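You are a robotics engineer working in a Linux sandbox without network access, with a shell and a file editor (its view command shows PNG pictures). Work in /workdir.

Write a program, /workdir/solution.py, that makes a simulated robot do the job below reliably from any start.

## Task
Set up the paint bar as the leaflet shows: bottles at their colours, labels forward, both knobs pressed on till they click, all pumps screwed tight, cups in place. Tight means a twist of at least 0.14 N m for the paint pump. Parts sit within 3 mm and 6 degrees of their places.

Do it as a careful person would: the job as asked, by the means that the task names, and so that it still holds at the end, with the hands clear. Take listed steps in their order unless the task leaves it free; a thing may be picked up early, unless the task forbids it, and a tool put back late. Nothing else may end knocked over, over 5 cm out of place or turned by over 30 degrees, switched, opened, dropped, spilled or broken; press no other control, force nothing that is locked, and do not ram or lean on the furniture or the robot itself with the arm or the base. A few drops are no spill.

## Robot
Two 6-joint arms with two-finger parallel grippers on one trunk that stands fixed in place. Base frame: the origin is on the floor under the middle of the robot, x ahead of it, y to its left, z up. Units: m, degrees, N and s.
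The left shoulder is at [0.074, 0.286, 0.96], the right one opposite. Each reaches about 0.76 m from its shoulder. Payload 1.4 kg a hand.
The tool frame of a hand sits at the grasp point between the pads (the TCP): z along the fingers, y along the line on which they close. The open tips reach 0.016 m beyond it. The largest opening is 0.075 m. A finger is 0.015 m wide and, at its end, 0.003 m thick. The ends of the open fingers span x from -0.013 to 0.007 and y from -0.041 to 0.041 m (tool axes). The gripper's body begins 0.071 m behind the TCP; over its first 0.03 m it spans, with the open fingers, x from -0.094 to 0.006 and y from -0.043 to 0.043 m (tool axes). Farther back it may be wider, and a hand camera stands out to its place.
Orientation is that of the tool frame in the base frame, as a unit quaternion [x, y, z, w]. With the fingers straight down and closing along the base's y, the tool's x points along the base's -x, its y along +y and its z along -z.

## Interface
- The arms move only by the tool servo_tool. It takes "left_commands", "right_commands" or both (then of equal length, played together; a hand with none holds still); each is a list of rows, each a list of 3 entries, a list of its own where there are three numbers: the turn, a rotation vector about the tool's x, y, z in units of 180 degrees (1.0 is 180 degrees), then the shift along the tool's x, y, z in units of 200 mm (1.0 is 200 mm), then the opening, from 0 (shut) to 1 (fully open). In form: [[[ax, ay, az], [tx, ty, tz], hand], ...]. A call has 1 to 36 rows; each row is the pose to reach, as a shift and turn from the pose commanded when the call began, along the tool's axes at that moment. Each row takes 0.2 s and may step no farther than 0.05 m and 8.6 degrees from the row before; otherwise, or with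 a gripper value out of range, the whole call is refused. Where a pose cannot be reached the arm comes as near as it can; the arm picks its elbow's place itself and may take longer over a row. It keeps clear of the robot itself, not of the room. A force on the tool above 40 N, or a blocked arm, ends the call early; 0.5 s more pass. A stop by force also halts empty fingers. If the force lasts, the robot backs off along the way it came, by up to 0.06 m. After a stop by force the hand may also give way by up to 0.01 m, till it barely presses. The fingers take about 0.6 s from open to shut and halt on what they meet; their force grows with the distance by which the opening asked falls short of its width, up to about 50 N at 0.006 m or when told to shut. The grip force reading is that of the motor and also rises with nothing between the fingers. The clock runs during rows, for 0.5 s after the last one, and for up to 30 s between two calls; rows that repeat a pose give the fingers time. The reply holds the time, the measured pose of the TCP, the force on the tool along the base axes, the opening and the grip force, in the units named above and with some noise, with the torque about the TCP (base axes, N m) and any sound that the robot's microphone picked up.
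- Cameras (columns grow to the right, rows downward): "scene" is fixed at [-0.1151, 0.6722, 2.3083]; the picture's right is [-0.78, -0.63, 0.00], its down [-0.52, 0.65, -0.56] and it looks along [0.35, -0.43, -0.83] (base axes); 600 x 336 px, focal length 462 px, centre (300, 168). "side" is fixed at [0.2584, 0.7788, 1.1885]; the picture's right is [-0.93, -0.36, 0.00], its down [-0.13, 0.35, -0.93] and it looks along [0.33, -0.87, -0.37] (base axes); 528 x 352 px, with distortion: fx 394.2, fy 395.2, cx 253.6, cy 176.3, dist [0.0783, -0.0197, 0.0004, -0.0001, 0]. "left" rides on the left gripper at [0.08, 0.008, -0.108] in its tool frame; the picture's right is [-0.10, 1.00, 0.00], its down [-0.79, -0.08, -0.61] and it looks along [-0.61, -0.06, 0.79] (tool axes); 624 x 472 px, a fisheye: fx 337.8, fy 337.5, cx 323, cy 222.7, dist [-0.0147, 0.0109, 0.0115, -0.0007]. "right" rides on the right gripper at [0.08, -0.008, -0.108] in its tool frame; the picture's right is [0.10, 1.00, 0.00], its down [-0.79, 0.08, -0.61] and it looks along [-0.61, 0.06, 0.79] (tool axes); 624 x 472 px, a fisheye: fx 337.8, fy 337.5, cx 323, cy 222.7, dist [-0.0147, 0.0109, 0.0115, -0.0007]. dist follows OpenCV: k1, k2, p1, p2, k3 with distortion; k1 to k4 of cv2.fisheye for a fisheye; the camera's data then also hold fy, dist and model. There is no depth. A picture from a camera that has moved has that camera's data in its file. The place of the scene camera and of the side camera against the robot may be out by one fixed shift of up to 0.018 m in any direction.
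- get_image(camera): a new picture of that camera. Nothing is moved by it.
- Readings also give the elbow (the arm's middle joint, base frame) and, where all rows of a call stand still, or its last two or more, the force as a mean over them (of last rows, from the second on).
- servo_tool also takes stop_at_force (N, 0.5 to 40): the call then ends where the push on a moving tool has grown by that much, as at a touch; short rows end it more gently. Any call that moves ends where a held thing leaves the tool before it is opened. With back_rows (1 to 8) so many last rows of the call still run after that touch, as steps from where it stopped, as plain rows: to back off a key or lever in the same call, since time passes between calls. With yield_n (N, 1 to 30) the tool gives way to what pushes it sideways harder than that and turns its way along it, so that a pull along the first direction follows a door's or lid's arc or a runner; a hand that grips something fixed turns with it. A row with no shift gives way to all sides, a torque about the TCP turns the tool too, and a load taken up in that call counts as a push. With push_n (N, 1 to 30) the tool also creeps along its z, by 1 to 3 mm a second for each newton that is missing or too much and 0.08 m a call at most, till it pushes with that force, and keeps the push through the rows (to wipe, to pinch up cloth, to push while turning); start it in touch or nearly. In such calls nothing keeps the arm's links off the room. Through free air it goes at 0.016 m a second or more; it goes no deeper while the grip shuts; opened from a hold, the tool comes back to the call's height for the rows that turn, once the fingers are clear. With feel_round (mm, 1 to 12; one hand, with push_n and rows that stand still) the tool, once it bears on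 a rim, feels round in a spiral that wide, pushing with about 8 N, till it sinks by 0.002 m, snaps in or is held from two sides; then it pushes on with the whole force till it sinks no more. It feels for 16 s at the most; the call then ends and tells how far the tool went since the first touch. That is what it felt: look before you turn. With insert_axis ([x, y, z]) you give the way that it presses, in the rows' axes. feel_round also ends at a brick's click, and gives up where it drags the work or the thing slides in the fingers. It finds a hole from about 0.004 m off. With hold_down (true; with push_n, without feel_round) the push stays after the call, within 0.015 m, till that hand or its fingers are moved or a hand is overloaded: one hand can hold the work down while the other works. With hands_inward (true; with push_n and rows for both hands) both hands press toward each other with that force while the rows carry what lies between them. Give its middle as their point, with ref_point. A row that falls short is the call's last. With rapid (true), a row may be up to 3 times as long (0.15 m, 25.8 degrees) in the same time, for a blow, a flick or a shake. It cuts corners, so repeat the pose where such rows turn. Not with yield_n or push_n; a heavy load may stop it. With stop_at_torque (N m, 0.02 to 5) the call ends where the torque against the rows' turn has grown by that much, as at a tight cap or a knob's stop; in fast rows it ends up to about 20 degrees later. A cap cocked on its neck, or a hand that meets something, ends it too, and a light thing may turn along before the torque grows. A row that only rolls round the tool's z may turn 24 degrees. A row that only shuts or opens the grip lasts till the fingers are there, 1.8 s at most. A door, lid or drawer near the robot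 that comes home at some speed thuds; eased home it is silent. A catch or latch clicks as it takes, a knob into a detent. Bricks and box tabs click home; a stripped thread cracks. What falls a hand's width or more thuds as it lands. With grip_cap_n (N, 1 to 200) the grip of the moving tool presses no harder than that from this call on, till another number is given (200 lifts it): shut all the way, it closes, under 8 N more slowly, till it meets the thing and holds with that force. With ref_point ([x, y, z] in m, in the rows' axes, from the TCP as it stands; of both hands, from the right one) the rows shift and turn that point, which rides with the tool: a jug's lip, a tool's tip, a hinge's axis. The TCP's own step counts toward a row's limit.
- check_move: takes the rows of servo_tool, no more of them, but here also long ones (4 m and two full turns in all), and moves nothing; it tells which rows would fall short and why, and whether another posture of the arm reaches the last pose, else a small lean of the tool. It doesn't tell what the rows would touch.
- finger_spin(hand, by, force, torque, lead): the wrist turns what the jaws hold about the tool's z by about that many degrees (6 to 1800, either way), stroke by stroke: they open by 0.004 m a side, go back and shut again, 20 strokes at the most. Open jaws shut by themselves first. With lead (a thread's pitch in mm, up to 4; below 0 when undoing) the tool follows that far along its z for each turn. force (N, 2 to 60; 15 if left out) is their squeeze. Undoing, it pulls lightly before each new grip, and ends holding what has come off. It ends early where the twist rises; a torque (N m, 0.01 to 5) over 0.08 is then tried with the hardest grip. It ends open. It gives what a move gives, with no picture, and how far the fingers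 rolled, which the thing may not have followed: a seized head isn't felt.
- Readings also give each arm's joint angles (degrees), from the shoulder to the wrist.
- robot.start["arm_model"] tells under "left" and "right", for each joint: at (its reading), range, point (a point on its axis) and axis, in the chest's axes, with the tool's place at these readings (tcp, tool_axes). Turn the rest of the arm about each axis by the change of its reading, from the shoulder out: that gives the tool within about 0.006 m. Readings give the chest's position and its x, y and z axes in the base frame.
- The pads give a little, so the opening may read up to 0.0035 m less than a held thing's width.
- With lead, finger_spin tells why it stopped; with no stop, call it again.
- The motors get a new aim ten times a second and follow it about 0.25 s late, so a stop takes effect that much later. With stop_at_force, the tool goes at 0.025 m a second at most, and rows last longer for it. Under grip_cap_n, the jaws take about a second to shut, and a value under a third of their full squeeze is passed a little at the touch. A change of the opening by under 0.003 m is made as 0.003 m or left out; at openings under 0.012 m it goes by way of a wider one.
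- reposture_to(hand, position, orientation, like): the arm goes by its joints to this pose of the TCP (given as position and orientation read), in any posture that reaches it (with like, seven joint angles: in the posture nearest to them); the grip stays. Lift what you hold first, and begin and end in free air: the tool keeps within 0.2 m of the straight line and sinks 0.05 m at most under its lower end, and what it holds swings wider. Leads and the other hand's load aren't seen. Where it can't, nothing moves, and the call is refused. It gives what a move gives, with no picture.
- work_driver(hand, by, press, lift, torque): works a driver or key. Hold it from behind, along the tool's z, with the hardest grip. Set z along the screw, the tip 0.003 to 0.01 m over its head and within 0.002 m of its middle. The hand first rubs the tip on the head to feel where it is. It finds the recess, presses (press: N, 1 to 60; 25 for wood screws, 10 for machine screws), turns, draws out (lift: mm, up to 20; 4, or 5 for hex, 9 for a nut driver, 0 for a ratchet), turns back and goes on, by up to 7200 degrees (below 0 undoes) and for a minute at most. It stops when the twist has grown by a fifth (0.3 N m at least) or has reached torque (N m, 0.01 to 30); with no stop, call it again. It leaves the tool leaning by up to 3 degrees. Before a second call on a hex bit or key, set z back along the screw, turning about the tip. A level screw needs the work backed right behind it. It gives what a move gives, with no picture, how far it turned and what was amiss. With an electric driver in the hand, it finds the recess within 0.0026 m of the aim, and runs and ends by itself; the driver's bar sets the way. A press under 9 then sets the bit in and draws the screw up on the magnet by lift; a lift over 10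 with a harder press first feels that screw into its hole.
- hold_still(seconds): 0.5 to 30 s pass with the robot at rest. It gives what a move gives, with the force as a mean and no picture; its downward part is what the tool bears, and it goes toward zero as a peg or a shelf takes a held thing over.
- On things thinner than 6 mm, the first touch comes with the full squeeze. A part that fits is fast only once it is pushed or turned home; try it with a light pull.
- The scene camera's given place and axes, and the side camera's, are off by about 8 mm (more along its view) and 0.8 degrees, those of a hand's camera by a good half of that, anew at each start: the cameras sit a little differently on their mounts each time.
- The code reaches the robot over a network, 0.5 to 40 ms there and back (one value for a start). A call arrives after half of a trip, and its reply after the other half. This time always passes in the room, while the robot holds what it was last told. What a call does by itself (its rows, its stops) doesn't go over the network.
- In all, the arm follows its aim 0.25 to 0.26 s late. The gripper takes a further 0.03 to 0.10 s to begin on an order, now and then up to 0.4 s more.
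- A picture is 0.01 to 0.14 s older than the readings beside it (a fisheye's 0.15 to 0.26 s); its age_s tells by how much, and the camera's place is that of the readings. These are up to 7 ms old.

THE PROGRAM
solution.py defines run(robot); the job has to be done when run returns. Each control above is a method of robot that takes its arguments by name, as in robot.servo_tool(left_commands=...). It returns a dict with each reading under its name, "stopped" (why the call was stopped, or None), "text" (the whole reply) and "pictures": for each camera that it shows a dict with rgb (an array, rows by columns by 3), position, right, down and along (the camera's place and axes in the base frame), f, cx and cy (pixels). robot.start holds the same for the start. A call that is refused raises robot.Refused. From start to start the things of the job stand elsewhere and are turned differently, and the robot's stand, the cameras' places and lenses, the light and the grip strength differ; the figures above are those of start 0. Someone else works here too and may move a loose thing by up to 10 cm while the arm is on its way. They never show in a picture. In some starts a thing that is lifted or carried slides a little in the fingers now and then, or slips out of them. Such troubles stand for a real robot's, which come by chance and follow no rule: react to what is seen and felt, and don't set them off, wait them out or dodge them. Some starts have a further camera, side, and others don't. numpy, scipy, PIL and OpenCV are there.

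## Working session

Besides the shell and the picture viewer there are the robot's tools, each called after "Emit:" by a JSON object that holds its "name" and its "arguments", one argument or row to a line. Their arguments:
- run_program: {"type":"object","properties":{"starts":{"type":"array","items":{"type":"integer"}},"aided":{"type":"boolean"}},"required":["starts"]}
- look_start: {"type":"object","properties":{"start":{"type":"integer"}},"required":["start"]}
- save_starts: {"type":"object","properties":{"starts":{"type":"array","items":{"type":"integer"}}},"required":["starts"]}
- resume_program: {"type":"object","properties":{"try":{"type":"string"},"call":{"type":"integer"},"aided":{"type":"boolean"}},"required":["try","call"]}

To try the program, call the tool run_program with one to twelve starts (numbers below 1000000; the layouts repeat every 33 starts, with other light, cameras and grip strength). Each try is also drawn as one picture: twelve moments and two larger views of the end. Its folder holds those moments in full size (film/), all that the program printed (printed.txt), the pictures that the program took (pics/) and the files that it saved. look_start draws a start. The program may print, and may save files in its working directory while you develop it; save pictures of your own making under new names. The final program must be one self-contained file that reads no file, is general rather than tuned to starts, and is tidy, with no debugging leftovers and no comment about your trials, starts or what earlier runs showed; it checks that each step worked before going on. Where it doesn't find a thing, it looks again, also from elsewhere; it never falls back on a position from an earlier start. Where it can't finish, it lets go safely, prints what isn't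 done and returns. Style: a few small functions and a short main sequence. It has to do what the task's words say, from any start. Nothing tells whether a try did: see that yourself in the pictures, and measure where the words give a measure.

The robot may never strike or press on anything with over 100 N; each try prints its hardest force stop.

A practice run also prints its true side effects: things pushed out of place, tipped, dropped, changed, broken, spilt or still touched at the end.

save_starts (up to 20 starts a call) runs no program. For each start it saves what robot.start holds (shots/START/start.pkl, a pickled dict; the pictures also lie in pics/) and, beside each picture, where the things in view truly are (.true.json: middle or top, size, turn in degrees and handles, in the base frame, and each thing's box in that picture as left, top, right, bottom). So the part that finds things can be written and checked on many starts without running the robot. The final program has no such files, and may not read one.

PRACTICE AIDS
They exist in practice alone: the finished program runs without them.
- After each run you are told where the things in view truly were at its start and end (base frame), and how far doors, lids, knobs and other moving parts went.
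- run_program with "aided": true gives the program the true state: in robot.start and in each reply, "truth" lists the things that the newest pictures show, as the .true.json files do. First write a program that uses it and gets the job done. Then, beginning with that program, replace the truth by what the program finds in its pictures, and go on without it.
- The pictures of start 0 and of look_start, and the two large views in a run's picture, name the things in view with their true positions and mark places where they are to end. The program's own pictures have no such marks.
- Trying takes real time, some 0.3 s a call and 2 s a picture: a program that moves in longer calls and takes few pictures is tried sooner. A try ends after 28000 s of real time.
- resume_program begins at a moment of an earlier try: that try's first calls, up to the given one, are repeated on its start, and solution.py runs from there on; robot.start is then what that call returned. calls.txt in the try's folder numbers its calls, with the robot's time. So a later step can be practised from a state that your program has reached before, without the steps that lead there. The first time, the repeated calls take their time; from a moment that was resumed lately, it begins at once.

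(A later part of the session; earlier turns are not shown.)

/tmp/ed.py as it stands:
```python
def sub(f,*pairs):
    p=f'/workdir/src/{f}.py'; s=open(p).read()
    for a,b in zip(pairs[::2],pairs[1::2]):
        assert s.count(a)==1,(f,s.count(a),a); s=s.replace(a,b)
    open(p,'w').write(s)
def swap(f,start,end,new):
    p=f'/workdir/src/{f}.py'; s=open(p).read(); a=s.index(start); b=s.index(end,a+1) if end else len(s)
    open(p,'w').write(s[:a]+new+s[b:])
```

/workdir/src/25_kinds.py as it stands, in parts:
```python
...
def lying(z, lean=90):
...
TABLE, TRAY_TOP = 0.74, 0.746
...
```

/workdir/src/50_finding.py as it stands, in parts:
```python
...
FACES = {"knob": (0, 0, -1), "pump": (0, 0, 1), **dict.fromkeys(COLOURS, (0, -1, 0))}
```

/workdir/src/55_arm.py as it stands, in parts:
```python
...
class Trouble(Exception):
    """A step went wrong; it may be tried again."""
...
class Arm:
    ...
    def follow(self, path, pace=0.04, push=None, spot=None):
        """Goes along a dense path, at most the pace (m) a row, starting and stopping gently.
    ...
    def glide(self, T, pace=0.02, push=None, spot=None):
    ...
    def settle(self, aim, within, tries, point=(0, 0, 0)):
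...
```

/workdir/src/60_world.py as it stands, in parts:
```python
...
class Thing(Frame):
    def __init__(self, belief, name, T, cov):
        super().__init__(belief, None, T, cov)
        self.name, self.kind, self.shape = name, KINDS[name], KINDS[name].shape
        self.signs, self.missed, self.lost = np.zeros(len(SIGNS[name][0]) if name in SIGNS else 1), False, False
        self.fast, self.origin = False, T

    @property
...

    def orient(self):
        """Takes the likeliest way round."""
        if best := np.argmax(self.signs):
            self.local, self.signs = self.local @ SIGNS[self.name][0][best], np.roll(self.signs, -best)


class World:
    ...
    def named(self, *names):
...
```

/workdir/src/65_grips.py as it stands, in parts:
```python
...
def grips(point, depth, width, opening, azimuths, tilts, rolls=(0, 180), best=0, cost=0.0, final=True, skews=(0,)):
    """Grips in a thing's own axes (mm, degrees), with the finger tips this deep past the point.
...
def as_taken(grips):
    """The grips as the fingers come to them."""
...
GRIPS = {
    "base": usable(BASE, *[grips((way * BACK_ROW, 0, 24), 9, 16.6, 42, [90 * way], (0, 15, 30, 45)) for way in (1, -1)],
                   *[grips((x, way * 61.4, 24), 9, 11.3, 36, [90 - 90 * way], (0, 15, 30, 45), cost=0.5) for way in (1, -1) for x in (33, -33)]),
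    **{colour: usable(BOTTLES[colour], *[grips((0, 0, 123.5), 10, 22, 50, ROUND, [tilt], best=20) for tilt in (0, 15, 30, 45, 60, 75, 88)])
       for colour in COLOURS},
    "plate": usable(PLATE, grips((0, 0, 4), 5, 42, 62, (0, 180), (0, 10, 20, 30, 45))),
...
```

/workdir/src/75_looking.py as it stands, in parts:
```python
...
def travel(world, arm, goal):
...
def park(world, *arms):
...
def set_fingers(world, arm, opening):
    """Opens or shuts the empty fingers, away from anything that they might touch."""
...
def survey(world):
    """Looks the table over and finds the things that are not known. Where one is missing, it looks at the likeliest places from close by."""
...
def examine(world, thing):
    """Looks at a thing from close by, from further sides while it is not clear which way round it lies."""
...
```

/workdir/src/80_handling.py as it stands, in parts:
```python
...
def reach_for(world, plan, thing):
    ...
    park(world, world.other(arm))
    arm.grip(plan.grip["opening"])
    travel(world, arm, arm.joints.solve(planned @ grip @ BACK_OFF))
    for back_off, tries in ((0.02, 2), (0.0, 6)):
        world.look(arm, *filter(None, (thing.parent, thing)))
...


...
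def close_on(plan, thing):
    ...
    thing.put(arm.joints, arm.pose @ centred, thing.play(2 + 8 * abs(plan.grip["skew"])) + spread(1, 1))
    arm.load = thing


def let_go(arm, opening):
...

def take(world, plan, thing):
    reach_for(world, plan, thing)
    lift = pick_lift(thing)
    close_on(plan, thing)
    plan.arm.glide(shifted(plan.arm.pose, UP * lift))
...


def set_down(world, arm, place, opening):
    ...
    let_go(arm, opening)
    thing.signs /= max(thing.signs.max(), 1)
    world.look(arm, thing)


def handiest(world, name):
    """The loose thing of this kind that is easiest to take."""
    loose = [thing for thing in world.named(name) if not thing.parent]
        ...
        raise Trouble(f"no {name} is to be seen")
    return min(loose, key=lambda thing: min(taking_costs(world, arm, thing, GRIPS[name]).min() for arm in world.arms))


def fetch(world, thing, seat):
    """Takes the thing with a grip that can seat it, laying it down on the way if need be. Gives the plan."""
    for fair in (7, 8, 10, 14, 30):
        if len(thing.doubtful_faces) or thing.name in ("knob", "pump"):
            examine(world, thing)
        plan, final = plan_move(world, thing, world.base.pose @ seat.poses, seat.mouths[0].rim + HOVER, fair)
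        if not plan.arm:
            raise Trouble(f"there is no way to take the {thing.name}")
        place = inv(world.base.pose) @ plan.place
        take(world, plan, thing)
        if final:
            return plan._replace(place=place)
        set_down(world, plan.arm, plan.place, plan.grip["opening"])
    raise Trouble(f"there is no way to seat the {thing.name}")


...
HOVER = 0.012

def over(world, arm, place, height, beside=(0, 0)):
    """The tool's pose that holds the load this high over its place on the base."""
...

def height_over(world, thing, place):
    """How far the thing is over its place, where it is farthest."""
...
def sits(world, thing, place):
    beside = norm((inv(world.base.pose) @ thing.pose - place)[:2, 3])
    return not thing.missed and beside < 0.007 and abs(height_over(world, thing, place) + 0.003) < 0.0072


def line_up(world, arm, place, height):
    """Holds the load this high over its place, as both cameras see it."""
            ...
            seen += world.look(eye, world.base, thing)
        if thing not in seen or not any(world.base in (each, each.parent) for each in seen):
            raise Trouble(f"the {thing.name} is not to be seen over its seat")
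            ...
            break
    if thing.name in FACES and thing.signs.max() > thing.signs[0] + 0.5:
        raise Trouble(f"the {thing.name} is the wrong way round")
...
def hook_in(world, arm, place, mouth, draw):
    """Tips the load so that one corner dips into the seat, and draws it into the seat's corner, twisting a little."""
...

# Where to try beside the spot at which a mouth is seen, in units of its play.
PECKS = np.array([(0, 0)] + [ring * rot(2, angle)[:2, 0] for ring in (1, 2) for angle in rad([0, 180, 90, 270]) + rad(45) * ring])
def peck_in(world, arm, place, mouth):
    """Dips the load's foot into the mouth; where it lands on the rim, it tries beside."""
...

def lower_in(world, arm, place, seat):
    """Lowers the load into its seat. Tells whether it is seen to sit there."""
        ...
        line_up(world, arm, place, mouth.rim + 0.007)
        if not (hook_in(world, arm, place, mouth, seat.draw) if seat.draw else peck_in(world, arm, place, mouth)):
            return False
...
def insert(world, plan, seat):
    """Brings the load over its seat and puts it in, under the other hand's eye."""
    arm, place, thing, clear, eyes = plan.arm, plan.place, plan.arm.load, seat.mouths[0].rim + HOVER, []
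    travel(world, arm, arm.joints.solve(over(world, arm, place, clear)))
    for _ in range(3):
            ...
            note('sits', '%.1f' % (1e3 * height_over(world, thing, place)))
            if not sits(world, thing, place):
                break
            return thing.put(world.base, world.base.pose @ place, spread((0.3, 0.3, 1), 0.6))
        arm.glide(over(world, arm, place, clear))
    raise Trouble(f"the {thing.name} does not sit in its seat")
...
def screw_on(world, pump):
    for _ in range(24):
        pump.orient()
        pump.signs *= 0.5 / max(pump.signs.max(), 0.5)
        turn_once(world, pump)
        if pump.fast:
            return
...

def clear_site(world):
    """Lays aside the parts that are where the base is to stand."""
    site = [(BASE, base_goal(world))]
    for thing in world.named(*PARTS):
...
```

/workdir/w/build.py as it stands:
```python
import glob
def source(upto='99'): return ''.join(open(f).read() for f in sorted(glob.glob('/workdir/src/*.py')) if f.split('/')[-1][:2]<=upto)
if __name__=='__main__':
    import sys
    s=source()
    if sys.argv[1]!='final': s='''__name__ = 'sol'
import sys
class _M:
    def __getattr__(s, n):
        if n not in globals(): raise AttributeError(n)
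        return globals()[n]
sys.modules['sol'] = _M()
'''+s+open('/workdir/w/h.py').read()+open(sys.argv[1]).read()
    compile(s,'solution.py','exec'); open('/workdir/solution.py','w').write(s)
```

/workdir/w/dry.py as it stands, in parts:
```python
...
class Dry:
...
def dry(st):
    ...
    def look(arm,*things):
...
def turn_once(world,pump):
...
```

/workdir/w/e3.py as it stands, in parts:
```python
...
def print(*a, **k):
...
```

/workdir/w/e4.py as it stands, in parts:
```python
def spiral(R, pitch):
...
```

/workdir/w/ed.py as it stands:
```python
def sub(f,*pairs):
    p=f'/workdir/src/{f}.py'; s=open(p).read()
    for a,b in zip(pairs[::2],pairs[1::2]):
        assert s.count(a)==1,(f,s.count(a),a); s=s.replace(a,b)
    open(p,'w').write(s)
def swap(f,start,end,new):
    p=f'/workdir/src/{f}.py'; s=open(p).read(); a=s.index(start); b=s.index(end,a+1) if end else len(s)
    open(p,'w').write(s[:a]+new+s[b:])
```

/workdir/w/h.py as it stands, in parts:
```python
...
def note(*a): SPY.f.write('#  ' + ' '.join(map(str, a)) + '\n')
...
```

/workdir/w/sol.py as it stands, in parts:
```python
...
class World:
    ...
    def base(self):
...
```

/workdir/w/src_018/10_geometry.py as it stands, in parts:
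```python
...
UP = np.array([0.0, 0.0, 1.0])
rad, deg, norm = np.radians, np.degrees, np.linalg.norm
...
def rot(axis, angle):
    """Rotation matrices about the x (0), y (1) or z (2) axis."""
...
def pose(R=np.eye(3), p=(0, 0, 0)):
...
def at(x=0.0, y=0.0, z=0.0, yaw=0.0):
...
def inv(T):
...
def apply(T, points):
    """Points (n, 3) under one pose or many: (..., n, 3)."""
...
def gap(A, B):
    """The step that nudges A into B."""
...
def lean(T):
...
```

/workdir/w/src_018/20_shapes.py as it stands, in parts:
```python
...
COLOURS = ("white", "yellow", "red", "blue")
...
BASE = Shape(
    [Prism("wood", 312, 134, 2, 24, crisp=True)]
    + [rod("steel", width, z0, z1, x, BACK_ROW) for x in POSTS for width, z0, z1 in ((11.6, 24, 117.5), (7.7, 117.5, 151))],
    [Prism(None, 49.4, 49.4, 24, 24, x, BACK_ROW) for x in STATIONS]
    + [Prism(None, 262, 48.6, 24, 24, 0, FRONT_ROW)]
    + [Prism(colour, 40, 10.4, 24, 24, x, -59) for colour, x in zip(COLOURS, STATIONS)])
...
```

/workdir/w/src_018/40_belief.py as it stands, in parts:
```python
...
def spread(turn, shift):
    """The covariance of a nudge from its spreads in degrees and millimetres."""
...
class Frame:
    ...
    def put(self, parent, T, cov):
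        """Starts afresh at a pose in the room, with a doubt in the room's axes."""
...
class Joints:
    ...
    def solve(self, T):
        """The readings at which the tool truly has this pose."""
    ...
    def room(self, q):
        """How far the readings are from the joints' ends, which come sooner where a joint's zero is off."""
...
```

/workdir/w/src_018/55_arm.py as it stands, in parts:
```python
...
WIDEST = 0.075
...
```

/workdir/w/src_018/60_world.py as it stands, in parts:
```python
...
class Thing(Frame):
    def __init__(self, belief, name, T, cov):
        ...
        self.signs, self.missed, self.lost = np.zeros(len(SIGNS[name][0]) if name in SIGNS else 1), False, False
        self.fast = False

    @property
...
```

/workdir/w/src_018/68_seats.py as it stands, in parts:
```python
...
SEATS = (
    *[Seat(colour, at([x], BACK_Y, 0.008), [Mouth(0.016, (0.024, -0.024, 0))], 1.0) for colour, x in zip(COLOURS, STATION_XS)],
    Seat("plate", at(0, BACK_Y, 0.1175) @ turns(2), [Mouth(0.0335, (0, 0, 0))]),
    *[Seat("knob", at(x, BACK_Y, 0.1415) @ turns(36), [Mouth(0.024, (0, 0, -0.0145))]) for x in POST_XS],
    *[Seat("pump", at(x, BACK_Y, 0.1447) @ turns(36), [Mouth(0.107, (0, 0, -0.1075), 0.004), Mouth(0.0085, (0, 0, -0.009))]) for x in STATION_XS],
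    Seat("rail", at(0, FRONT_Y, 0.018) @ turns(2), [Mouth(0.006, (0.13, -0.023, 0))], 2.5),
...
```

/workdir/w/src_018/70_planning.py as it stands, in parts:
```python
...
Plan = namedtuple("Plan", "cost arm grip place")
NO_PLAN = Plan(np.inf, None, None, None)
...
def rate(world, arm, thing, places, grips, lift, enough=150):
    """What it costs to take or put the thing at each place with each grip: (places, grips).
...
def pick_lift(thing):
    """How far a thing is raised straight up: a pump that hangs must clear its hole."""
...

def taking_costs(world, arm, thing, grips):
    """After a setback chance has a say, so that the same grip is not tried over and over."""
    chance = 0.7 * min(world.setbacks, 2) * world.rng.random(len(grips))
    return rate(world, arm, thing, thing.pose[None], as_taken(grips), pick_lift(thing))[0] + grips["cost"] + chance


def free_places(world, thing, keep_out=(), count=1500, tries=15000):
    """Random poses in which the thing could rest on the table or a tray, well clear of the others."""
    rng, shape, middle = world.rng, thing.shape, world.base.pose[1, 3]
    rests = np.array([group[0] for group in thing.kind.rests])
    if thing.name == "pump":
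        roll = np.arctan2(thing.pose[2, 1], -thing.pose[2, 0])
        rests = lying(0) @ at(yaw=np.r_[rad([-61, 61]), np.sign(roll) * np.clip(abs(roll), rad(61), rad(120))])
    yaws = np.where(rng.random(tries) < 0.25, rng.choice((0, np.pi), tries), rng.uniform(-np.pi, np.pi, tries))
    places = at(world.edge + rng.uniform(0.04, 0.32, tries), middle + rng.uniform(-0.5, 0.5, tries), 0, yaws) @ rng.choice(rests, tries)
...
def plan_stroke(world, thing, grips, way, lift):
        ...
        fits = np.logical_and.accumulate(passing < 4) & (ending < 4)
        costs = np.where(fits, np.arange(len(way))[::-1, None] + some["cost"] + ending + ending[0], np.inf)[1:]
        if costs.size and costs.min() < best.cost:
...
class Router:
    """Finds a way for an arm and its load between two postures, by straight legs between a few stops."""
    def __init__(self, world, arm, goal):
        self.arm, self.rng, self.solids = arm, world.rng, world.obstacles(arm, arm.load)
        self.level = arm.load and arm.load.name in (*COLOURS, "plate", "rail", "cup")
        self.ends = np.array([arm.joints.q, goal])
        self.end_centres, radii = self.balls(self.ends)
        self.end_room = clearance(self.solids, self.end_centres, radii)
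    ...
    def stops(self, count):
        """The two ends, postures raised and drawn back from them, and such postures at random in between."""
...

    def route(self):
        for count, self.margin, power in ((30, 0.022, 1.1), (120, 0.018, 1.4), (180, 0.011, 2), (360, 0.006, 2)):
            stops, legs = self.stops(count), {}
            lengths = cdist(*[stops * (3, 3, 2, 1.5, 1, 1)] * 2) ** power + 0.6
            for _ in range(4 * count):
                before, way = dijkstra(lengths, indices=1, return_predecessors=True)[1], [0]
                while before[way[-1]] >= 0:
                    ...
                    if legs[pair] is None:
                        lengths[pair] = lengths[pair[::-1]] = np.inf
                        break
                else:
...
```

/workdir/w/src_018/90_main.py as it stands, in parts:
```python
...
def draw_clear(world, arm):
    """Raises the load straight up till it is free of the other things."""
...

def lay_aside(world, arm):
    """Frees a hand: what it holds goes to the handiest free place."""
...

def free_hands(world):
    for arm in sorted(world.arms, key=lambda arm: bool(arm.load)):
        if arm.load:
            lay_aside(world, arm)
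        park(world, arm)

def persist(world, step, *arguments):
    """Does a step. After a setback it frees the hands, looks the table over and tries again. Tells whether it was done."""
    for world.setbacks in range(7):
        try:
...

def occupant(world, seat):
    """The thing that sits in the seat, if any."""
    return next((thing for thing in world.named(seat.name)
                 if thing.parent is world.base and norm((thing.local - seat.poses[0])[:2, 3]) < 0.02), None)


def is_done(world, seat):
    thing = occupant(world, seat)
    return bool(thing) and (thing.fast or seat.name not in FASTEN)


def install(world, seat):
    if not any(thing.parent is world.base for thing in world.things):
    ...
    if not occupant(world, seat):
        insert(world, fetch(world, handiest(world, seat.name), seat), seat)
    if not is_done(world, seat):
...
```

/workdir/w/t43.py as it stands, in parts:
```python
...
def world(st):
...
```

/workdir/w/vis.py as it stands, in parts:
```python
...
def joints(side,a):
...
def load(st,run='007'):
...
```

```bash
cd /workdir/w; cat > p1.py <<'EOF'
from ed import *
sub('80_handling',
'''    arm.grip(plan.grip["opening"])
    travel(world, arm, arm.joints.solve(planned''','''    set_fingers(world, arm, plan.grip["opening"])
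    travel(world, arm, arm.joints.solve(planned''',
'''    arm.load = thing

''','''    arm.load, arm.hold = thing, plan.grip

''',
'''    return min(loose, key=lambda thing: min(taking_costs(world, arm, thing, GRIPS[name]).min() for arm in world.arms))
''','''    return min(loose, key=lambda thing: min(taking_costs(world, arm, thing, GRIPS[name]).min() for arm in world.arms)
               - 20 * (norm(apply(inv(world.base.pose), thing.middle)[:2] / BASE.half[:2], np.inf) < 1))
''',
'''    """The loose thing of this kind that is easiest to take."""''','''    """The loose thing of this kind that is easiest to take, unless one lies on the base."""''',
'''        if thing not in seen or not any(''','''        if thing not in seen and thing.missed or not any(''',
'''    if thing.name in FACES and thing.signs.max()''','''    if thing.name != "pump" and thing.signs.max()''',
'''hook_in(world, arm, place, mouth, seat.draw) if seat.draw else peck_in(''','''hook_in(world, arm, place, mouth, seat.draw) if seat.draw else stir_in(''',
'''            if not sits(world, thing, place):
                break
            return thing.put(world.base, world.base.pose @ place, spread((0.3, 0.3, 1), 0.6))
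''','''            if occupant(world, seat):
                return
            break
''',
'''def line_up(''','''def occupant(world, seat):
    """The thing that sits in the seat, if any. From then on it rides on the base."""
    for thing in world.named(seat.name):
        local = inv(world.base.pose) @ thing.pose
        turn, place = min(((norm(gap(T, local)[:3]), T) for T in seat.poses), key=lambda pair: pair[0])
        if not thing.parent and turn < rad(20) and sits(world, thing, place):
            thing.put(world.base, world.base.pose @ place, spread((0.3, 0.3, 1), 0.6))
        if thing.parent is world.base and norm((local - place)[:2, 3]) < 0.02:
            return thing


def line_up(''',
'''    for _ in range(24):
        pump.orient()
        pump.signs *= 0.5 / max(pump.signs.max(), 0.5)
        turn_once(world, pump)
''','''    pump.trust(0.3 if world.setbacks else 1.5)
    for _ in range(24):
        if len(pump.doubtful_faces):
            examine(world, pump)
        pump.orient()
        pump.trust(1.5)
        turn_once(world, pump)
''',
'''    thing.signs /= max(thing.signs.max(), 1)
''','''    thing.trust(1)
''',
'''            return
        clear_site(world)
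''','''            return
        free_hands(world)
        clear_site(world)
''',
'''def handiest(''','''def plan_in_hand(world, arm, places, lift):
    """The best of the places for the load, held as it is."""
    grip = arm.hold.copy()
    grip["pose"] = inv(arm.load.local)
    costs = rate(world, arm, arm.load, places, np.array([grip]), lift)[:, 0]
    return Plan(costs.min(), arm, grip, places[costs.argmin()]) if np.isfinite(costs).any() else NO_PLAN


def free_hands(world):
    """What a hand holds goes to the handiest free place."""
    for arm in sorted(world.arms, key=lambda arm: bool(arm.load)):
        if thing := arm.load:
            plan = plan_in_hand(world, arm, free_places(world, thing, strict=False), 0.03)
            if not plan.arm:
                raise Trouble(f"there is no room for the {thing.name}")
            set_down(world, arm, plan.place, plan.grip["opening"])
            thing.orient()
        park(world, arm)


def handiest(''')
swap('80_handling','# Where to try beside','def lower_in(','''def spiral(radius, pitch):
    radii = radius * np.sqrt(np.linspace(0, 1, 120))
    return radii[:, None] * rot(2, 2 * np.pi * radii / pitch)[:, :2, 0]


def stir_in(world, arm, place, mouth):
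    """Dips the load's foot into the mouth. Where it lands on the rim, it is stirred round under a light load."""
    spot, rim = apply(arm.load.local, mouth.foot), apply(place, mouth.foot) + UP * mouth.rim

    def offset():
        return apply(inv(world.base.pose) @ arm.pose, spot) - rim

    def dips(beside):
        arm.glide(over(world, arm, place, mouth.rim - 0.007, beside), 0.004, -0.5 * UP, spot)
        note('dip', 1e3 * beside, 1e3 * offset())
        return offset()[2] < -0.004

    for start in mouth.play * np.array([(0, 0), (1, 1), (-1, -1), (1, -1), (-1, 1)]):
        arm.settle(over(world, arm, place, mouth.rim + 0.003, start), mouth.play / 2, 3, spot)
        if dips(start):
            return True
        stirring = [over(world, arm, place, mouth.rim - 0.003, start + step) for step in spiral(0.005, 0.0012)]
        arm.follow(arm.joints.solve(np.array(stirring)), 0.003, 0 * UP, spot)
        if dips(offset()[:2]):
            return True
        arm.glide(over(world, arm, place, mouth.rim + 0.004, offset()[:2]), 0.01, 0 * UP, spot)
    return False


''')
swap('80_handling','def fetch(','    for fair in','''def fetch(world, seat):
    """Takes a thing for the seat with a grip that can seat it, laying it down on the way if need be. Gives the plan.
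    After every other setback, a thing that is still in the hand is tried as it is held."""
    lift = seat.mouths[0].rim + HOVER
    for arm in world.arms:
        if arm.load and arm.load.name == seat.name and arm.hold["final"] and world.setbacks % 2:
            arm.load.orient()
            if (plan := plan_in_hand(world, arm, world.base.pose @ seat.poses, lift)).cost < 12:
                return plan
    if any(arm.load for arm in world.arms):
        free_hands(world)
    thing = handiest(world, seat.name)
''')
sub('80_handling','''seat.poses, seat.mouths[0].rim + HOVER, fair)''','''seat.poses, lift, fair)''',
'''        place = inv(world.base.pose) @ plan.place
        take(world, plan, thing)
        if final:
            return plan._replace(place=place)
''','''        take(world, plan, thing)
        if final:
            return plan
''',
'''    arm, place, thing, clear, eyes = plan.arm, plan.place, plan.arm.load, seat.mouths[0].rim + HOVER, []
''','''    arm, thing, clear, eyes = plan.arm, plan.arm.load, seat.mouths[0].rim + HOVER, []
    place = nearest_place(world, seat, plan.place)
''',
'''        local = inv(world.base.pose) @ thing.pose
        turn, place = min(((norm(gap(T, local)[:3]), T) for T in seat.poses), key=lambda pair: pair[0])
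        if not thing.parent and turn < rad(20) and sits(world, thing, place):
            thing.put(world.base, world.base.pose @ place, spread((0.3, 0.3, 1), 0.6))
        if thing.parent is world.base and norm((local - place)[:2, 3]) < 0.02:
''','''        place = nearest_place(world, seat, thing.pose)
        if not thing.parent and sits(world, thing, place):
            thing.put(world.base, world.base.pose @ place, spread((0.3, 0.3, 1), 0.6))
        if thing.parent is world.base and norm((thing.local - place)[:2, 3]) < 0.02:
''',
'''    beside = norm((inv(world.base.pose) @ thing.pose - place)[:2, 3])
    return not thing.missed and beside < 0.007 and abs(height_over(world, thing, place) + 0.003) < 0.0072
''','''    off = gap(place, inv(world.base.pose) @ thing.pose)
    return not thing.missed and norm(off[:3]) < rad(20) and norm(off[3:5]) < 0.007 and abs(height_over(world, thing, place) + 0.003) < 0.0072
''',
'''def over(''','''def nearest_place(world, seat, T):
    """Of the seat's poses on the base, the one that is turned most like this pose in the room."""
    return seat.poses[norm(gap(world.base.pose @ seat.poses, T)[:, :3], axis=1).argmin()]


def over(''')
swap('90_main','def lay_aside(','def persist(','''def take_stock(world):
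    """Makes sure of what the hands hold, and looks the table over anew."""
    for arm in world.arms:
        if thing := arm.load:
            world.look(arm, thing)
            if arm.width < 0.002:
                thing.lost = True
                let_go(arm, WIDEST / 2)
            else:
                draw_clear(world, arm)
    survey(world)


''')
swap('90_main','def occupant(','def is_done(','')
sub('90_main','''After a setback it frees the hands, looks the table over and tries again.''','''After a setback it takes stock and tries again.''',
'''                free_hands(world)
                survey(world)
''','''                take_stock(world)
''',
'''fetch(world, handiest(world, seat.name), seat)''','''fetch(world, seat)''',
'range(7)','range(9)')
sub('60_world','''        self.fast, self.origin = False, T
''','''        self.fast = False
''','''    def orient(self):''','''    def trust(self, most):
        """Lets the signs gathered so far count this much at most."""
        self.signs = self.signs * most / max(self.signs.max(), most)

    def orient(self):''')
sub('70_planning',
'''def taking_costs(world, arm, thing, grips):
    """After a setback chance has a say, so that the same grip is not tried over and over."""
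    chance = 0.7 * min(world.setbacks, 2) * world.rng.random(len(grips))
    return rate(world, arm, thing, thing.pose[None], as_taken(grips), pick_lift(thing))[0] + grips["cost"] + chance
''','''def own_costs(world, grips):
    """After a setback chance has a say, so that the same grip is not tried over and over."""
    return grips["cost"] + 0.7 * min(world.setbacks, 3) * world.rng.random(len(grips))


def taking_costs(world, arm, thing, grips):
    return rate(world, arm, thing, thing.pose[None], as_taken(grips), pick_lift(thing))[0] + own_costs(world, grips)
''',
'''[::-1, None] + some["cost"] + ending''','''[::-1, None] + own_costs(world, some) + ending''',
'''keep_out=(), count=1500, tries=15000):
    """Random poses in which the thing could rest on the table or a tray, well clear of the others."""''',
'''keep_out=(), strict=True, count=1500, tries=15000):
    """Random poses in which the thing could rest on the table or a tray, well clear of the others.
    Unless it is strict, a pump may be laid so that it rolls over."""''',
'''    rests = np.array([group[0] for group in thing.kind.rests])
''','''    rests = np.array([group[0] for group in thing.kind.rests + thing.kind.fallen * bool(lean(thing.pose) > 0.5)])
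''',
'''        rests = lying(0) @ at(yaw=np.r_[rad([-61, 61]), np.sign(roll) * np.clip(abs(roll), rad(61), rad(120))])
''','''        rolls = [-61, 61, np.sign(roll) * np.clip(abs(deg(roll)), 61, 120)] if strict else np.arange(61, 300, 17)
        rests = lying(0) @ at(yaw=rad(rolls))
''',
'''        self.level = arm.load and arm.load.name in (*COLOURS, "plate", "rail", "cup")
        self.ends = np.array([arm.joints.q, goal])
''','''        self.ends, self.edge = np.array([arm.joints.q, goal]), world.edge
        self.level = arm.load and arm.load.name not in ("knob", "pump") and max(map(lean, arm.joints.place(self.ends) @ arm.load.local)) < 0.5
''',
'''    def route(self):
''','''    def risks(self, qs):
        """A load is best carried low, and over the table."""
        if not self.arm.load:
            return np.zeros(len(qs))
        x, _, z = apply(self.arm.joints.place(qs) @ self.arm.load.local, self.arm.load.shape.centre).T
        return 10 * (z - z[:2].min()).clip(0) + 40 * (self.edge + 0.04 - x).clip(0)

    def route(self):
''',
'''            stops, legs = self.stops(count), {}
            lengths = cdist(*[stops * (3, 3, 2, 1.5, 1, 1)] * 2) ** power + 0.6
            for _ in range(4 * count):
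''','''            stops, legs = self.stops(max(count, 120) if self.arm.load else count), {}
            lengths = cdist(*[stops * (3, 3, 2, 1.5, 1, 1)] * 2) ** power * (1 + np.add.outer(*[self.risks(stops)] * 2)) + 0.6
            for _ in range(4 * max(count, len(stops))):
''')
EOF
python p1.py; cat ../src/10_geometry.py | sed -n 1,90p; cat dry.py
```

```text
# ---------------------------------------------------------------- poses

UP = np.array([0.0, 0.0, 1.0])
rad, deg, norm = np.radians, np.degrees, np.linalg.norm


def unit(v):
    return v / np.maximum(norm(v, axis=-1, keepdims=True), 1e-12)


def wrap(angle, period=2 * np.pi):
    return (angle + period / 2) % period - period / 2


def rot(axis, angle):
    """Rotation matrices about the x (0), y (1) or z (2) axis."""
    angle = np.asarray(angle, float)
    i, j = (axis + 1) % 3, (axis + 2) % 3
    R = np.zeros(angle.shape + (3, 3))
    R[..., axis, axis] = 1
    R[..., i, i] = R[..., j, j] = np.cos(angle)
    R[..., j, i] = np.sin(angle)
    R[..., i, j] = -np.sin(angle)
    return R


def pose(R=np.eye(3), p=(0, 0, 0)):
    R, p = np.asarray(R, float), np.asarray(p, float)
    T = np.zeros(np.broadcast_shapes(R.shape[:-2], p.shape[:-1]) + (4, 4))
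    T[..., :3, :3], T[..., :3, 3], T[..., 3, 3] = R, p, 1
    return T


def at(x=0.0, y=0.0, z=0.0, yaw=0.0):
    return pose(rot(2, yaw), np.stack(np.broadcast_arrays(x, y, z), -1))


def inv(T):
    R = np.swapaxes(T[..., :3, :3], -1, -2)
    return pose(R, -(R @ T[..., :3, 3:])[..., 0])


def apply(T, points):
    """Points (n, 3) under one pose or many: (..., n, 3)."""
    points = np.asarray(points, float)
    shift = T[..., :3, 3] if points.ndim == 1 else T[..., None, :3, 3]
    return points @ np.swapaxes(T[..., :3, :3], -1, -2) + shift


def shifted(T, by):
    return pose(T[..., :3, :3], T[..., :3, 3] + by)


def rotvec(R):
    return Rotation.from_matrix(R[..., :3, :3]).as_rotvec()


def nudged(T, step):
    """T turned about its own origin by step[:3] and shifted by step[3:], both in outer axes."""
    return pose(Rotation.from_rotvec(step[..., :3]).as_matrix() @ T[..., :3, :3], T[..., :3, 3] + step[..., 3:])


def gap(A, B):
    """The step that nudges A into B."""
    return np.concatenate([rotvec(B[..., :3, :3] @ np.swapaxes(A[..., :3, :3], -1, -2)), (B - A)[..., :3, 3]], -1)


def between(A, B, shares):
    return nudged(A, np.outer(shares, gap(A, B)))


def heading(T):
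    return np.arctan2(T[..., 1, 0], T[..., 0, 0])


def lean(T):
    return np.arccos(np.clip(T[..., 2, 2], -1, 1))


def grid(*axes):
    return [a.ravel() for a in np.meshgrid(*axes, indexing="ij")]


# ---------------------------------------------------------------- the arms' kinematics

SIDES = {"left": 1, "right": -1}
UPPER_ARM, FOREARM, ELBOW_BEND, WRIST = 0.264, 0.2522, rad(13.76), 0.0738
TCP_FROM_WRIST = np.array([0.044, 0.0, 0.1664])
JOINT_MIN = rad([-125, -60, 24, -88, -88, -118])
JOINT_MAX = rad([125, 118, 160, 88, 88, 118])
# kinematic dry run, no pictures
from t12 import *
import vis
class Dry:
    Refused=KeyboardInterrupt
    def __init__(s,W): s.W=W; s.t=0; s.n=0; s.st={a.side:[forward(a.side,a.joints.q),a.width] for a in W.arms}; s.width=None; s.twist=0
    def reply(s):
        r={'stopped':None}
        for k,(T,w) in s.st.items(): r.update({k+'_position':T[:3,3],k+'_orientation':Rotation.from_matrix(T[:3,:3]).as_quat(),k+'_width':w,k+'_contact_force':[0,0,0],k+'_ft_torque':[0,0,s.twist],k+'_grasp_force':0,'heard':'snap'})
        return r
    def servo_tool(s,**k):
        for side in SIDES:
            if rows:=k.get(side+'_commands'):
                assert len(rows)<=36; P=np.array([np.eye(4)]+[pose(Rotation.from_rotvec(np.pi*np.array(r[0])).as_matrix(),0.2*np.array(r[1])) for r in rows]); g=gap(P[:-1],P[1:])
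                assert norm(g[:,:3],axis=1).max()<rad(8.6) and norm(g[:,3:],axis=1).max()<0.05,(deg(norm(g[:,:3],axis=1).max()),norm(g[:,3:],axis=1).max())
                s.st[side]=[s.st[side][0]@P[-1],rows[-1][2]*WIDEST or s.width]; s.t+=0.5+0.2*len(rows); s.n+=1
        return s.reply()
vis.STIFFNESS=vis.STIFFNESS*1e3; vis.SLACK=vis.SLACK*1e-3; vis.SLACK_GAIN=vis.SLACK_GAIN*0; vis.true_of=lambda *a:0; vis.note=lambda *a:0
HOOK=[]
def dry(st):
    W=get(st)[0] if isinstance(st,int) else ck(*st); R=Dry(W)
    W.setbacks=0
    for a in W.arms: a.heard=[]; a.robot=R; a.order,a.slack,a.trim=a.joints.q,np.zeros(6),np.zeros(6)
    for t in W.things: t.kind=KINDS[t.name]; t.shape=t.kind.shape; t.missed=False; t.fast=False
    def look(arm,*things):
        R.t+=0.7
        for t in things:
            if t.name in FACES: t.signs=np.eye(len(t.signs))[0]*2
        return list(things)
    W.look=look; return W,R
_reach=reach_for
def reach_for(world,plan,thing):
    plan.arm.robot.width=plan.grip['width']; OUT.append('%s:%s%.1f/t%d/w%d'%(thing.name[:2],plan.arm.side[0],plan.cost,deg(np.arccos(-(thing.pose@plan.grip['pose'])[2,2])),1e3*plan.grip['width'])); _reach(world,plan,thing)
vis.reach_for=reach_for; OUT=[]
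_turn=turn_once
def turn_once(world,pump):
    z=pump.local[2,3]; _turn(world,pump); OUT[-1]='(%s%d)'%(OUT[-1][3],round((z-pump.local[2,3])/PITCH*360)); pump.fast=pump.local[2,3]<0.1447-0.0058
vis.turn_once=turn_once
if __name__=='__main__':
    for st in sys.argv[1:]:
        W,R=dry(int(st) if st.isdigit() else st.split(':')); t=time.time(); OUT.clear()
        for seat in SEATS:
            try:
                if not is_done(W,seat): install(W,seat)
            except Trouble as e:
                OUT.append(str(e).upper()); import traceback; OUT.append('<'.join(f.name for f in traceback.extract_tb(e.__traceback__)[:0:-1])); l,W.look=W.look,None; rb=[a.robot for a in W.arms]; [setattr(a,'robot',None) for a in W.arms]; pickle.dump(W,open(f'/tmp/dry{len(OUT)}.pkl','wb')) if 0 else None; W.look=l; [setattr(a,'robot',R) for a in W.arms]
                if HOOK: HOOK[0](W,e)
                for a in W.arms:
                    if a.load: a.load.put(W.base,W.base.pose@seat.poses[0],spread(1,1))
                    a.load=None; a.joints.stand_at(posture(a,*SURVEY[-1])); a.order=a.joints.q; R.st[a.side][0]=forward(a.side,a.order)
        print(st,' '.join(OUT),'| sim %.0f s, %d calls, cpu %.0f'%(R.t,R.n,time.time()-t),flush=True)
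```

```bash
cd /workdir/w; (timeout 550 python dry.py 3 13 > /tmp/d1.txt 2>&1 &) ; timeout 550 python dry.py 8 22 2>&1 | cut -c1-1500; sleep 5; cut -c1-1500 /tmp/d1.txt
```

```text
8 ra:l1.7/t30/w46 ba:r1.9/t0/w16 wh:l1.8/t44/w22 ye:l1.4/t30/w22 re:l2.9/t60/w22 bl:l1.9/t44/w22 pl:r1.7/t10/w42 kn:r2.6/t13/w18 kn:l0.9/t15/w0 kn:r2.7/t46/w18 kn:r0.8/t10/w0 pu:r1.9/t30/w33 (l140) (l150) (l150) (r140) (r150) pu:r3.1/t18/w21 pu:r2.9/t19/w33 (r160) (r200) (r160) (r200) pu:r3.0/t42/w18 pu:r5.6/t41/w33 (r200) (r200) (r160) (r200) pu:r7.0/t57/w6 pu:r2.2/t50/w33 (r220) (r220) (r170) (r200) ra:l3.1/t44/w32 cu:l2.5/t45/w38 cu:l2.1/t45/w38 cu:l2.1/t29/w38 cu:l2.1/t30/w38 | sim 1394 s, 712 calls, cpu 53
22 ba:r2.0/t29/w16 wh:l3.6/t60/w22 ye:l1.6/t29/w22 re:l1.7/t44/w22 bl:l1.9/t45/w22 pl:r1.7/t19/w42 kn:r1.9/t31/w18 kn:l0.9/t15/w0 kn:r2.2/t37/w18 kn:r0.8/t10/w0 pu:r3.0/t40/w33 pu:r3.0/t20/w33 (r150) (r150) (r150) (l130) (l150) pu:r3.0/t11/w18 pu:r2.8/t10/w33 (r140) (r200) (r160) (r200) pu:r4.3/t39/w6 pu:r4.1/t22/w33 (r130) (r200) (r160) (r200) (r160) pu:r6.4/t56/w6 pu:r2.5/t50/w33 (r110) (r150) (r190) (r170) (r180) ra:l3.0/t45/w32 cu:l2.7/t45/w38 cu:l2.0/t45/w38 cu:l2.1/t30/w38 cu:l2.1/t45/w38 | sim 1424 s, 740 calls, cpu 55
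3 ra:r3.1/t29/w6 ba:r2.8/t29/w11 wh:l2.2/t59/w22 wh:l1.6/t29/w22 ye:l1.5/t30/w22 re:l3.2/t75/w22 re:l1.7/t44/w22 bl:l2.4/t59/w22 pl:r2.1/t20/w42 kn:r12.2/t39/w18 kn:l0.9/t25/w0 kn:r11.7/t36/w18 kn:l3.9/t0/w18 kn:r0.9/t15/w0 pu:r3.1/t36/w33 pu:r3.3/t21/w33 (r110) (l110) (l130) (r110) (l120) (l130) pu:r2.3/t19/w33 THE RIGHT ARM FINDS NO FREE WAY travel<insert<install pu:r4.4/t55/w6 pu:l3.6/t11/w33 (r30) (r100) (r50) (r100) (r60) (r10) (r10) (r30) (r100) (r20) (r10) (r10) (r10) (r100) (r60) pu:r15.2/t31/w6 THE RIGHT ARM FINDS NO FREE WAY travel<set_down<fetch<install ra:r3.4/t29/w6 cu:l2.6/t46/w38 cu:l2.1/t46/w38 cu:l2.0/t45/w38 cu:l2.0/t45/w38 | sim 1277 s, 709 calls, cpu 73
```

```bash
cd /workdir/w; cat /tmp/d1.txt | tail -1 | cut -c1-900; cat > t60.py <<'EOF'
from dry import *
import dry as D
_route=Router.route
def route(self):
    t=time.time(); n=[0]; _leg=self.leg
    def leg(a,b): n[0]+=1; return _leg(a,b)
    self.leg=leg; r=_route(self)
    if self.arm.load:
        if r is None:
            print('NOWAY',self.arm.load.name,n,'endroom',1e3*self.end_room.min(1),'room',deg(self.arm.joints.room(self.ends)), deg(self.ends).round(), self.risks(self.ends))
            for k in range(3):
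                self.risks=lambda qs: np.zeros(len(qs)); n[0]=0; print(' without risks',_route(self) is not None,n,self.margin)
        else:
            P=self.arm.joints.place(np.concatenate(r))@self.arm.load.local; z=apply(P,self.arm.load.shape.skin)[...,2].min(1)-TABLE
            print(self.arm.load.name,'legs',len(r),'tried',n[0],'margin',self.margin,'z max %.0f ends %.0f %.0f'%(1e3*z.max(),1e3*z[0],1e3*z[-1]),'xmin-edge %.0f'%(1e3*(P[:,0,3].min()-self.edge)),'%.1fs'%(time.time()-t))
    return r
Router.route=route
W,R=dry(int(sys.argv[1]))
for seat in SEATS:
    try:
        if not is_done(W,seat): install(W,seat)
    except Trouble as e: print(e); break
EOF
timeout 500 python t60.py 3
```

```text
3 ra:r3.1/t29/w6 ba:r2.8/t29/w11 wh:l2.2/t59/w22 wh:l1.6/t29/w22 ye:l1.5/t30/w22 re:l3.2/t75/w22 re:l1.7/t44/w22 bl:l2.4/t59/w22 pl:r2.1/t20/w42 kn:r12.2/t39/w18 kn:l0.9/t25/w0 kn:r11.7/t36/w18 kn:l3.9/t0/w18 kn:r0.9/t15/w0 pu:r3.1/t36/w33 pu:r3.3/t21/w33 (r110) (l110) (l130) (r110) (l120) (l130) pu:r2.3/t19/w33 THE RIGHT ARM FINDS NO FREE WAY travel<insert<install pu:r4.4/t55/w6 pu:l3.6/t11/w33 (r30) (r100) (r50) (r100) (r60) (r10) (r10) (r30) (r100) (r20) (r10) (r10) (r10) (r100) (r60) pu:r15.2/t31/w6 THE RIGHT ARM FINDS NO FREE WAY travel<set_down<fetch<install ra:r3.4/t29/w6 cu:l2.6/t46/w38 cu:l2.1/t46/w38 cu:l2.0/t45/w38 cu:l2.0/t45/w38 | sim 1277 s, 709 calls, cpu 73
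rail legs 9 tried 1014 margin 0.011 z max 238 ends 35 30 xmin-edge 150 4.3s
white legs 4 tried 112 margin 0.022 z max 51 ends 38 36 xmin-edge 128 0.4s
white legs 3 tried 112 margin 0.022 z max 67 ends 38 36 xmin-edge 48 0.3s
yellow legs 4 tried 314 margin 0.022 z max 97 ends 37 36 xmin-edge 31 0.8s
red legs 5 tried 64 margin 0.022 z max 95 ends 31 36 xmin-edge 106 0.2s
red legs 5 tried 320 margin 0.022 z max 101 ends 40 36 xmin-edge -34 0.9s
blue legs 7 tried 1008 margin 0.011 z max 119 ends 38 36 xmin-edge 117 3.1s
plate legs 2 tried 67 margin 0.022 z max 208 ends 49 163 xmin-edge 117 0.2s
knob legs 3 tried 180 margin 0.022 z max 178 ends 21 163 xmin-edge 115 0.6s
knob legs 5 tried 275 margin 0.022 z max 186 ends 21 36 xmin-edge 78 0.8s
knob legs 3 tried 47 margin 0.022 z max 163 ends 19 163 xmin-edge 108 0.2s
pump legs 7 tried 962 margin 0.011 z max 152 ends 12 36 xmin-edge 130 3.3s
pump legs 4 tried 38 margin 0.022 z max 171 ends 18 156 xmin-edge 118 0.2s
NOWAY pump [2758] endroom [ 2.9 12.2] room [25.51 38.03] [[  1.  40. 105.  37.  19. -92.]
 [ 44.  15. 104.   4.  49.  25.]] [0.   1.98]
 without risks True [1696] 0.006
 without risks True [2601] 0.006
 without risks False [2574] 0.006
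the right arm finds no free way
```

```bash
cd /workdir/w; python - <<'EOF'
from ed import *
sub('70_planning','''                        lengths[pair] = lengths[pair[::-1]] = np.inf
''','''                        lengths[pair] = np.inf
                        lengths[[k for k in pair if k > 1]] *= 1.04
                        lengths = np.maximum(lengths, lengths.T)
''')
EOF
(timeout 500 python t60.py 13 > /tmp/d1.txt &); timeout 500 python t60.py 3; sleep 3; cat /tmp/d1.txt
```

```text
rail legs 3 tried 335 margin 0.022 z max 221 ends 35 30 xmin-edge 148 1.4s
white legs 2 tried 185 margin 0.022 z max 206 ends 38 30 xmin-edge 109 0.7s
white legs 5 tried 720 margin 0.018 z max 79 ends 33 36 xmin-edge 53 2.1s
yellow legs 4 tried 323 margin 0.022 z max 90 ends 37 36 xmin-edge -9 0.9s
red legs 3 tried 125 margin 0.022 z max 46 ends 30 30 xmin-edge 251 0.4s
red legs 3 tried 93 margin 0.022 z max 51 ends 31 36 xmin-edge 117 0.3s
blue legs 7 tried 896 margin 0.011 z max 207 ends 37 36 xmin-edge 104 2.9s
plate legs 2 tried 72 margin 0.022 z max 236 ends 51 163 xmin-edge 117 0.2s
knob legs 2 tried 53 margin 0.022 z max 200 ends 19 163 xmin-edge 116 0.2s
knob legs 3 tried 165 margin 0.022 z max 262 ends 22 36 xmin-edge 42 0.5s
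knob legs 3 tried 158 margin 0.022 z max 251 ends 23 163 xmin-edge 81 0.6s
pump legs 4 tried 228 margin 0.022 z max 191 ends 16 36 xmin-edge 150 0.8s
pump legs 2 tried 12 margin 0.022 z max 171 ends 19 156 xmin-edge 118 0.1s
pump legs 5 tried 627 margin 0.011 z max 171 ends 17 156 xmin-edge 73 2.1s
pump legs 9 tried 1329 margin 0.011 z max 314 ends 17 36 xmin-edge 48 4.4s
pump legs 3 tried 453 margin 0.018 z max 171 ends 18 156 xmin-edge 117 1.5s
pump legs 10 tried 455 margin 0.011 z max 224 ends 30 36 xmin-edge 179 1.9s
pump legs 2 tried 125 margin 0.022 z max 249 ends 19 156 xmin-edge 117 0.6s
rail legs 4 tried 314 margin 0.022 z max 200 ends 36 36 xmin-edge 28 1.2s
cup legs 4 tried 292 margin 0.022 z max 98 ends 39 46 xmin-edge 2 1.2s
cup legs 3 tried 223 margin 0.022 z max 137 ends 37 46 xmin-edge 43 1.1s
cup legs 2 tried 58 margin 0.022 z max 79 ends 37 46 xmin-edge 23 0.2s
cup legs 2 tried 26 margin 0.022 z max 86 ends 35 46 xmin-edge 43 0.1s
white legs 3 tried 33 margin 0.022 z max 54 ends 38 36 xmin-edge 119 0.1s
yellow legs 4 tried 136 margin 0.022 z max 87 ends 37 36 xmin-edge 119 0.4s
red legs 3 tried 158 margin 0.022 z max 152 ends 31 36 xmin-edge 118 0.7s
blue legs 6 tried 452 margin 0.011 z max 195 ends 37 36 xmin-edge 118 1.5s
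plate legs 3 tried 141 margin 0.022 z max 257 ends 51 163 xmin-edge 118 0.5s
knob legs 3 tried 135 margin 0.022 z max 185 ends 24 30 xmin-edge 46 0.5s
knob legs 3 tried 252 margin 0.022 z max 324 ends 13 163 xmin-edge 57 1.0s
knob legs 2 tried 45 margin 0.022 z max 112 ends 18 36 xmin-edge 63 0.2s
knob legs 2 tried 19 margin 0.022 z max 178 ends 19 163 xmin-edge 64 0.1s
pump legs 3 tried 17 margin 0.022 z max 173 ends 137 156 xmin-edge 119 0.1s
pump legs 1 tried 1 margin 0.022 z max 36 ends 17 36 xmin-edge 98 0.0s
pump legs 3 tried 200 margin 0.022 z max 187 ends 17 156 xmin-edge 20 0.6s
pump legs 2 tried 8 margin 0.022 z max 51 ends 16 30 xmin-edge 150 0.1s
pump legs 3 tried 149 margin 0.022 z max 229 ends 15 156 xmin-edge 118 0.6s
pump legs 3 tried 69 margin 0.018 z max 40 ends 18 36 xmin-edge 137 0.3s
pump legs 2 tried 47 margin 0.022 z max 202 ends 20 156 xmin-edge 118 0.2s
rail legs 4 tried 319 margin 0.022 z max 276 ends 44 36 xmin-edge 3 1.4s
cup legs 7 tried 957 margin 0.011 z max 150 ends 40 46 xmin-edge -66 5.9s
cup legs 3 tried 247 margin 0.022 z max 237 ends 39 46 xmin-edge 39 1.5s
cup legs 3 tried 205 margin 0.022 z max 261 ends 38 46 xmin-edge 38 1.1s
cup legs 3 tried 114 margin 0.022 z max 86 ends 37 46 xmin-edge 26 0.5s
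```

```bash
cd /workdir; rm -rf w/src_020; cp -r src w/src_020; python w/build.py w/e3.py; df -h . | tail -1; ls runs | tail -15
```

```text
/dev/vda        252G  8.0G   74G  10% /
016_start11
016_start17
016_start4
017_start4
018_start1
018_start10
018_start2
018_start3
018_start4
018_start5
018_start6
018_start7
018_start8
018_start9
019_start4
```

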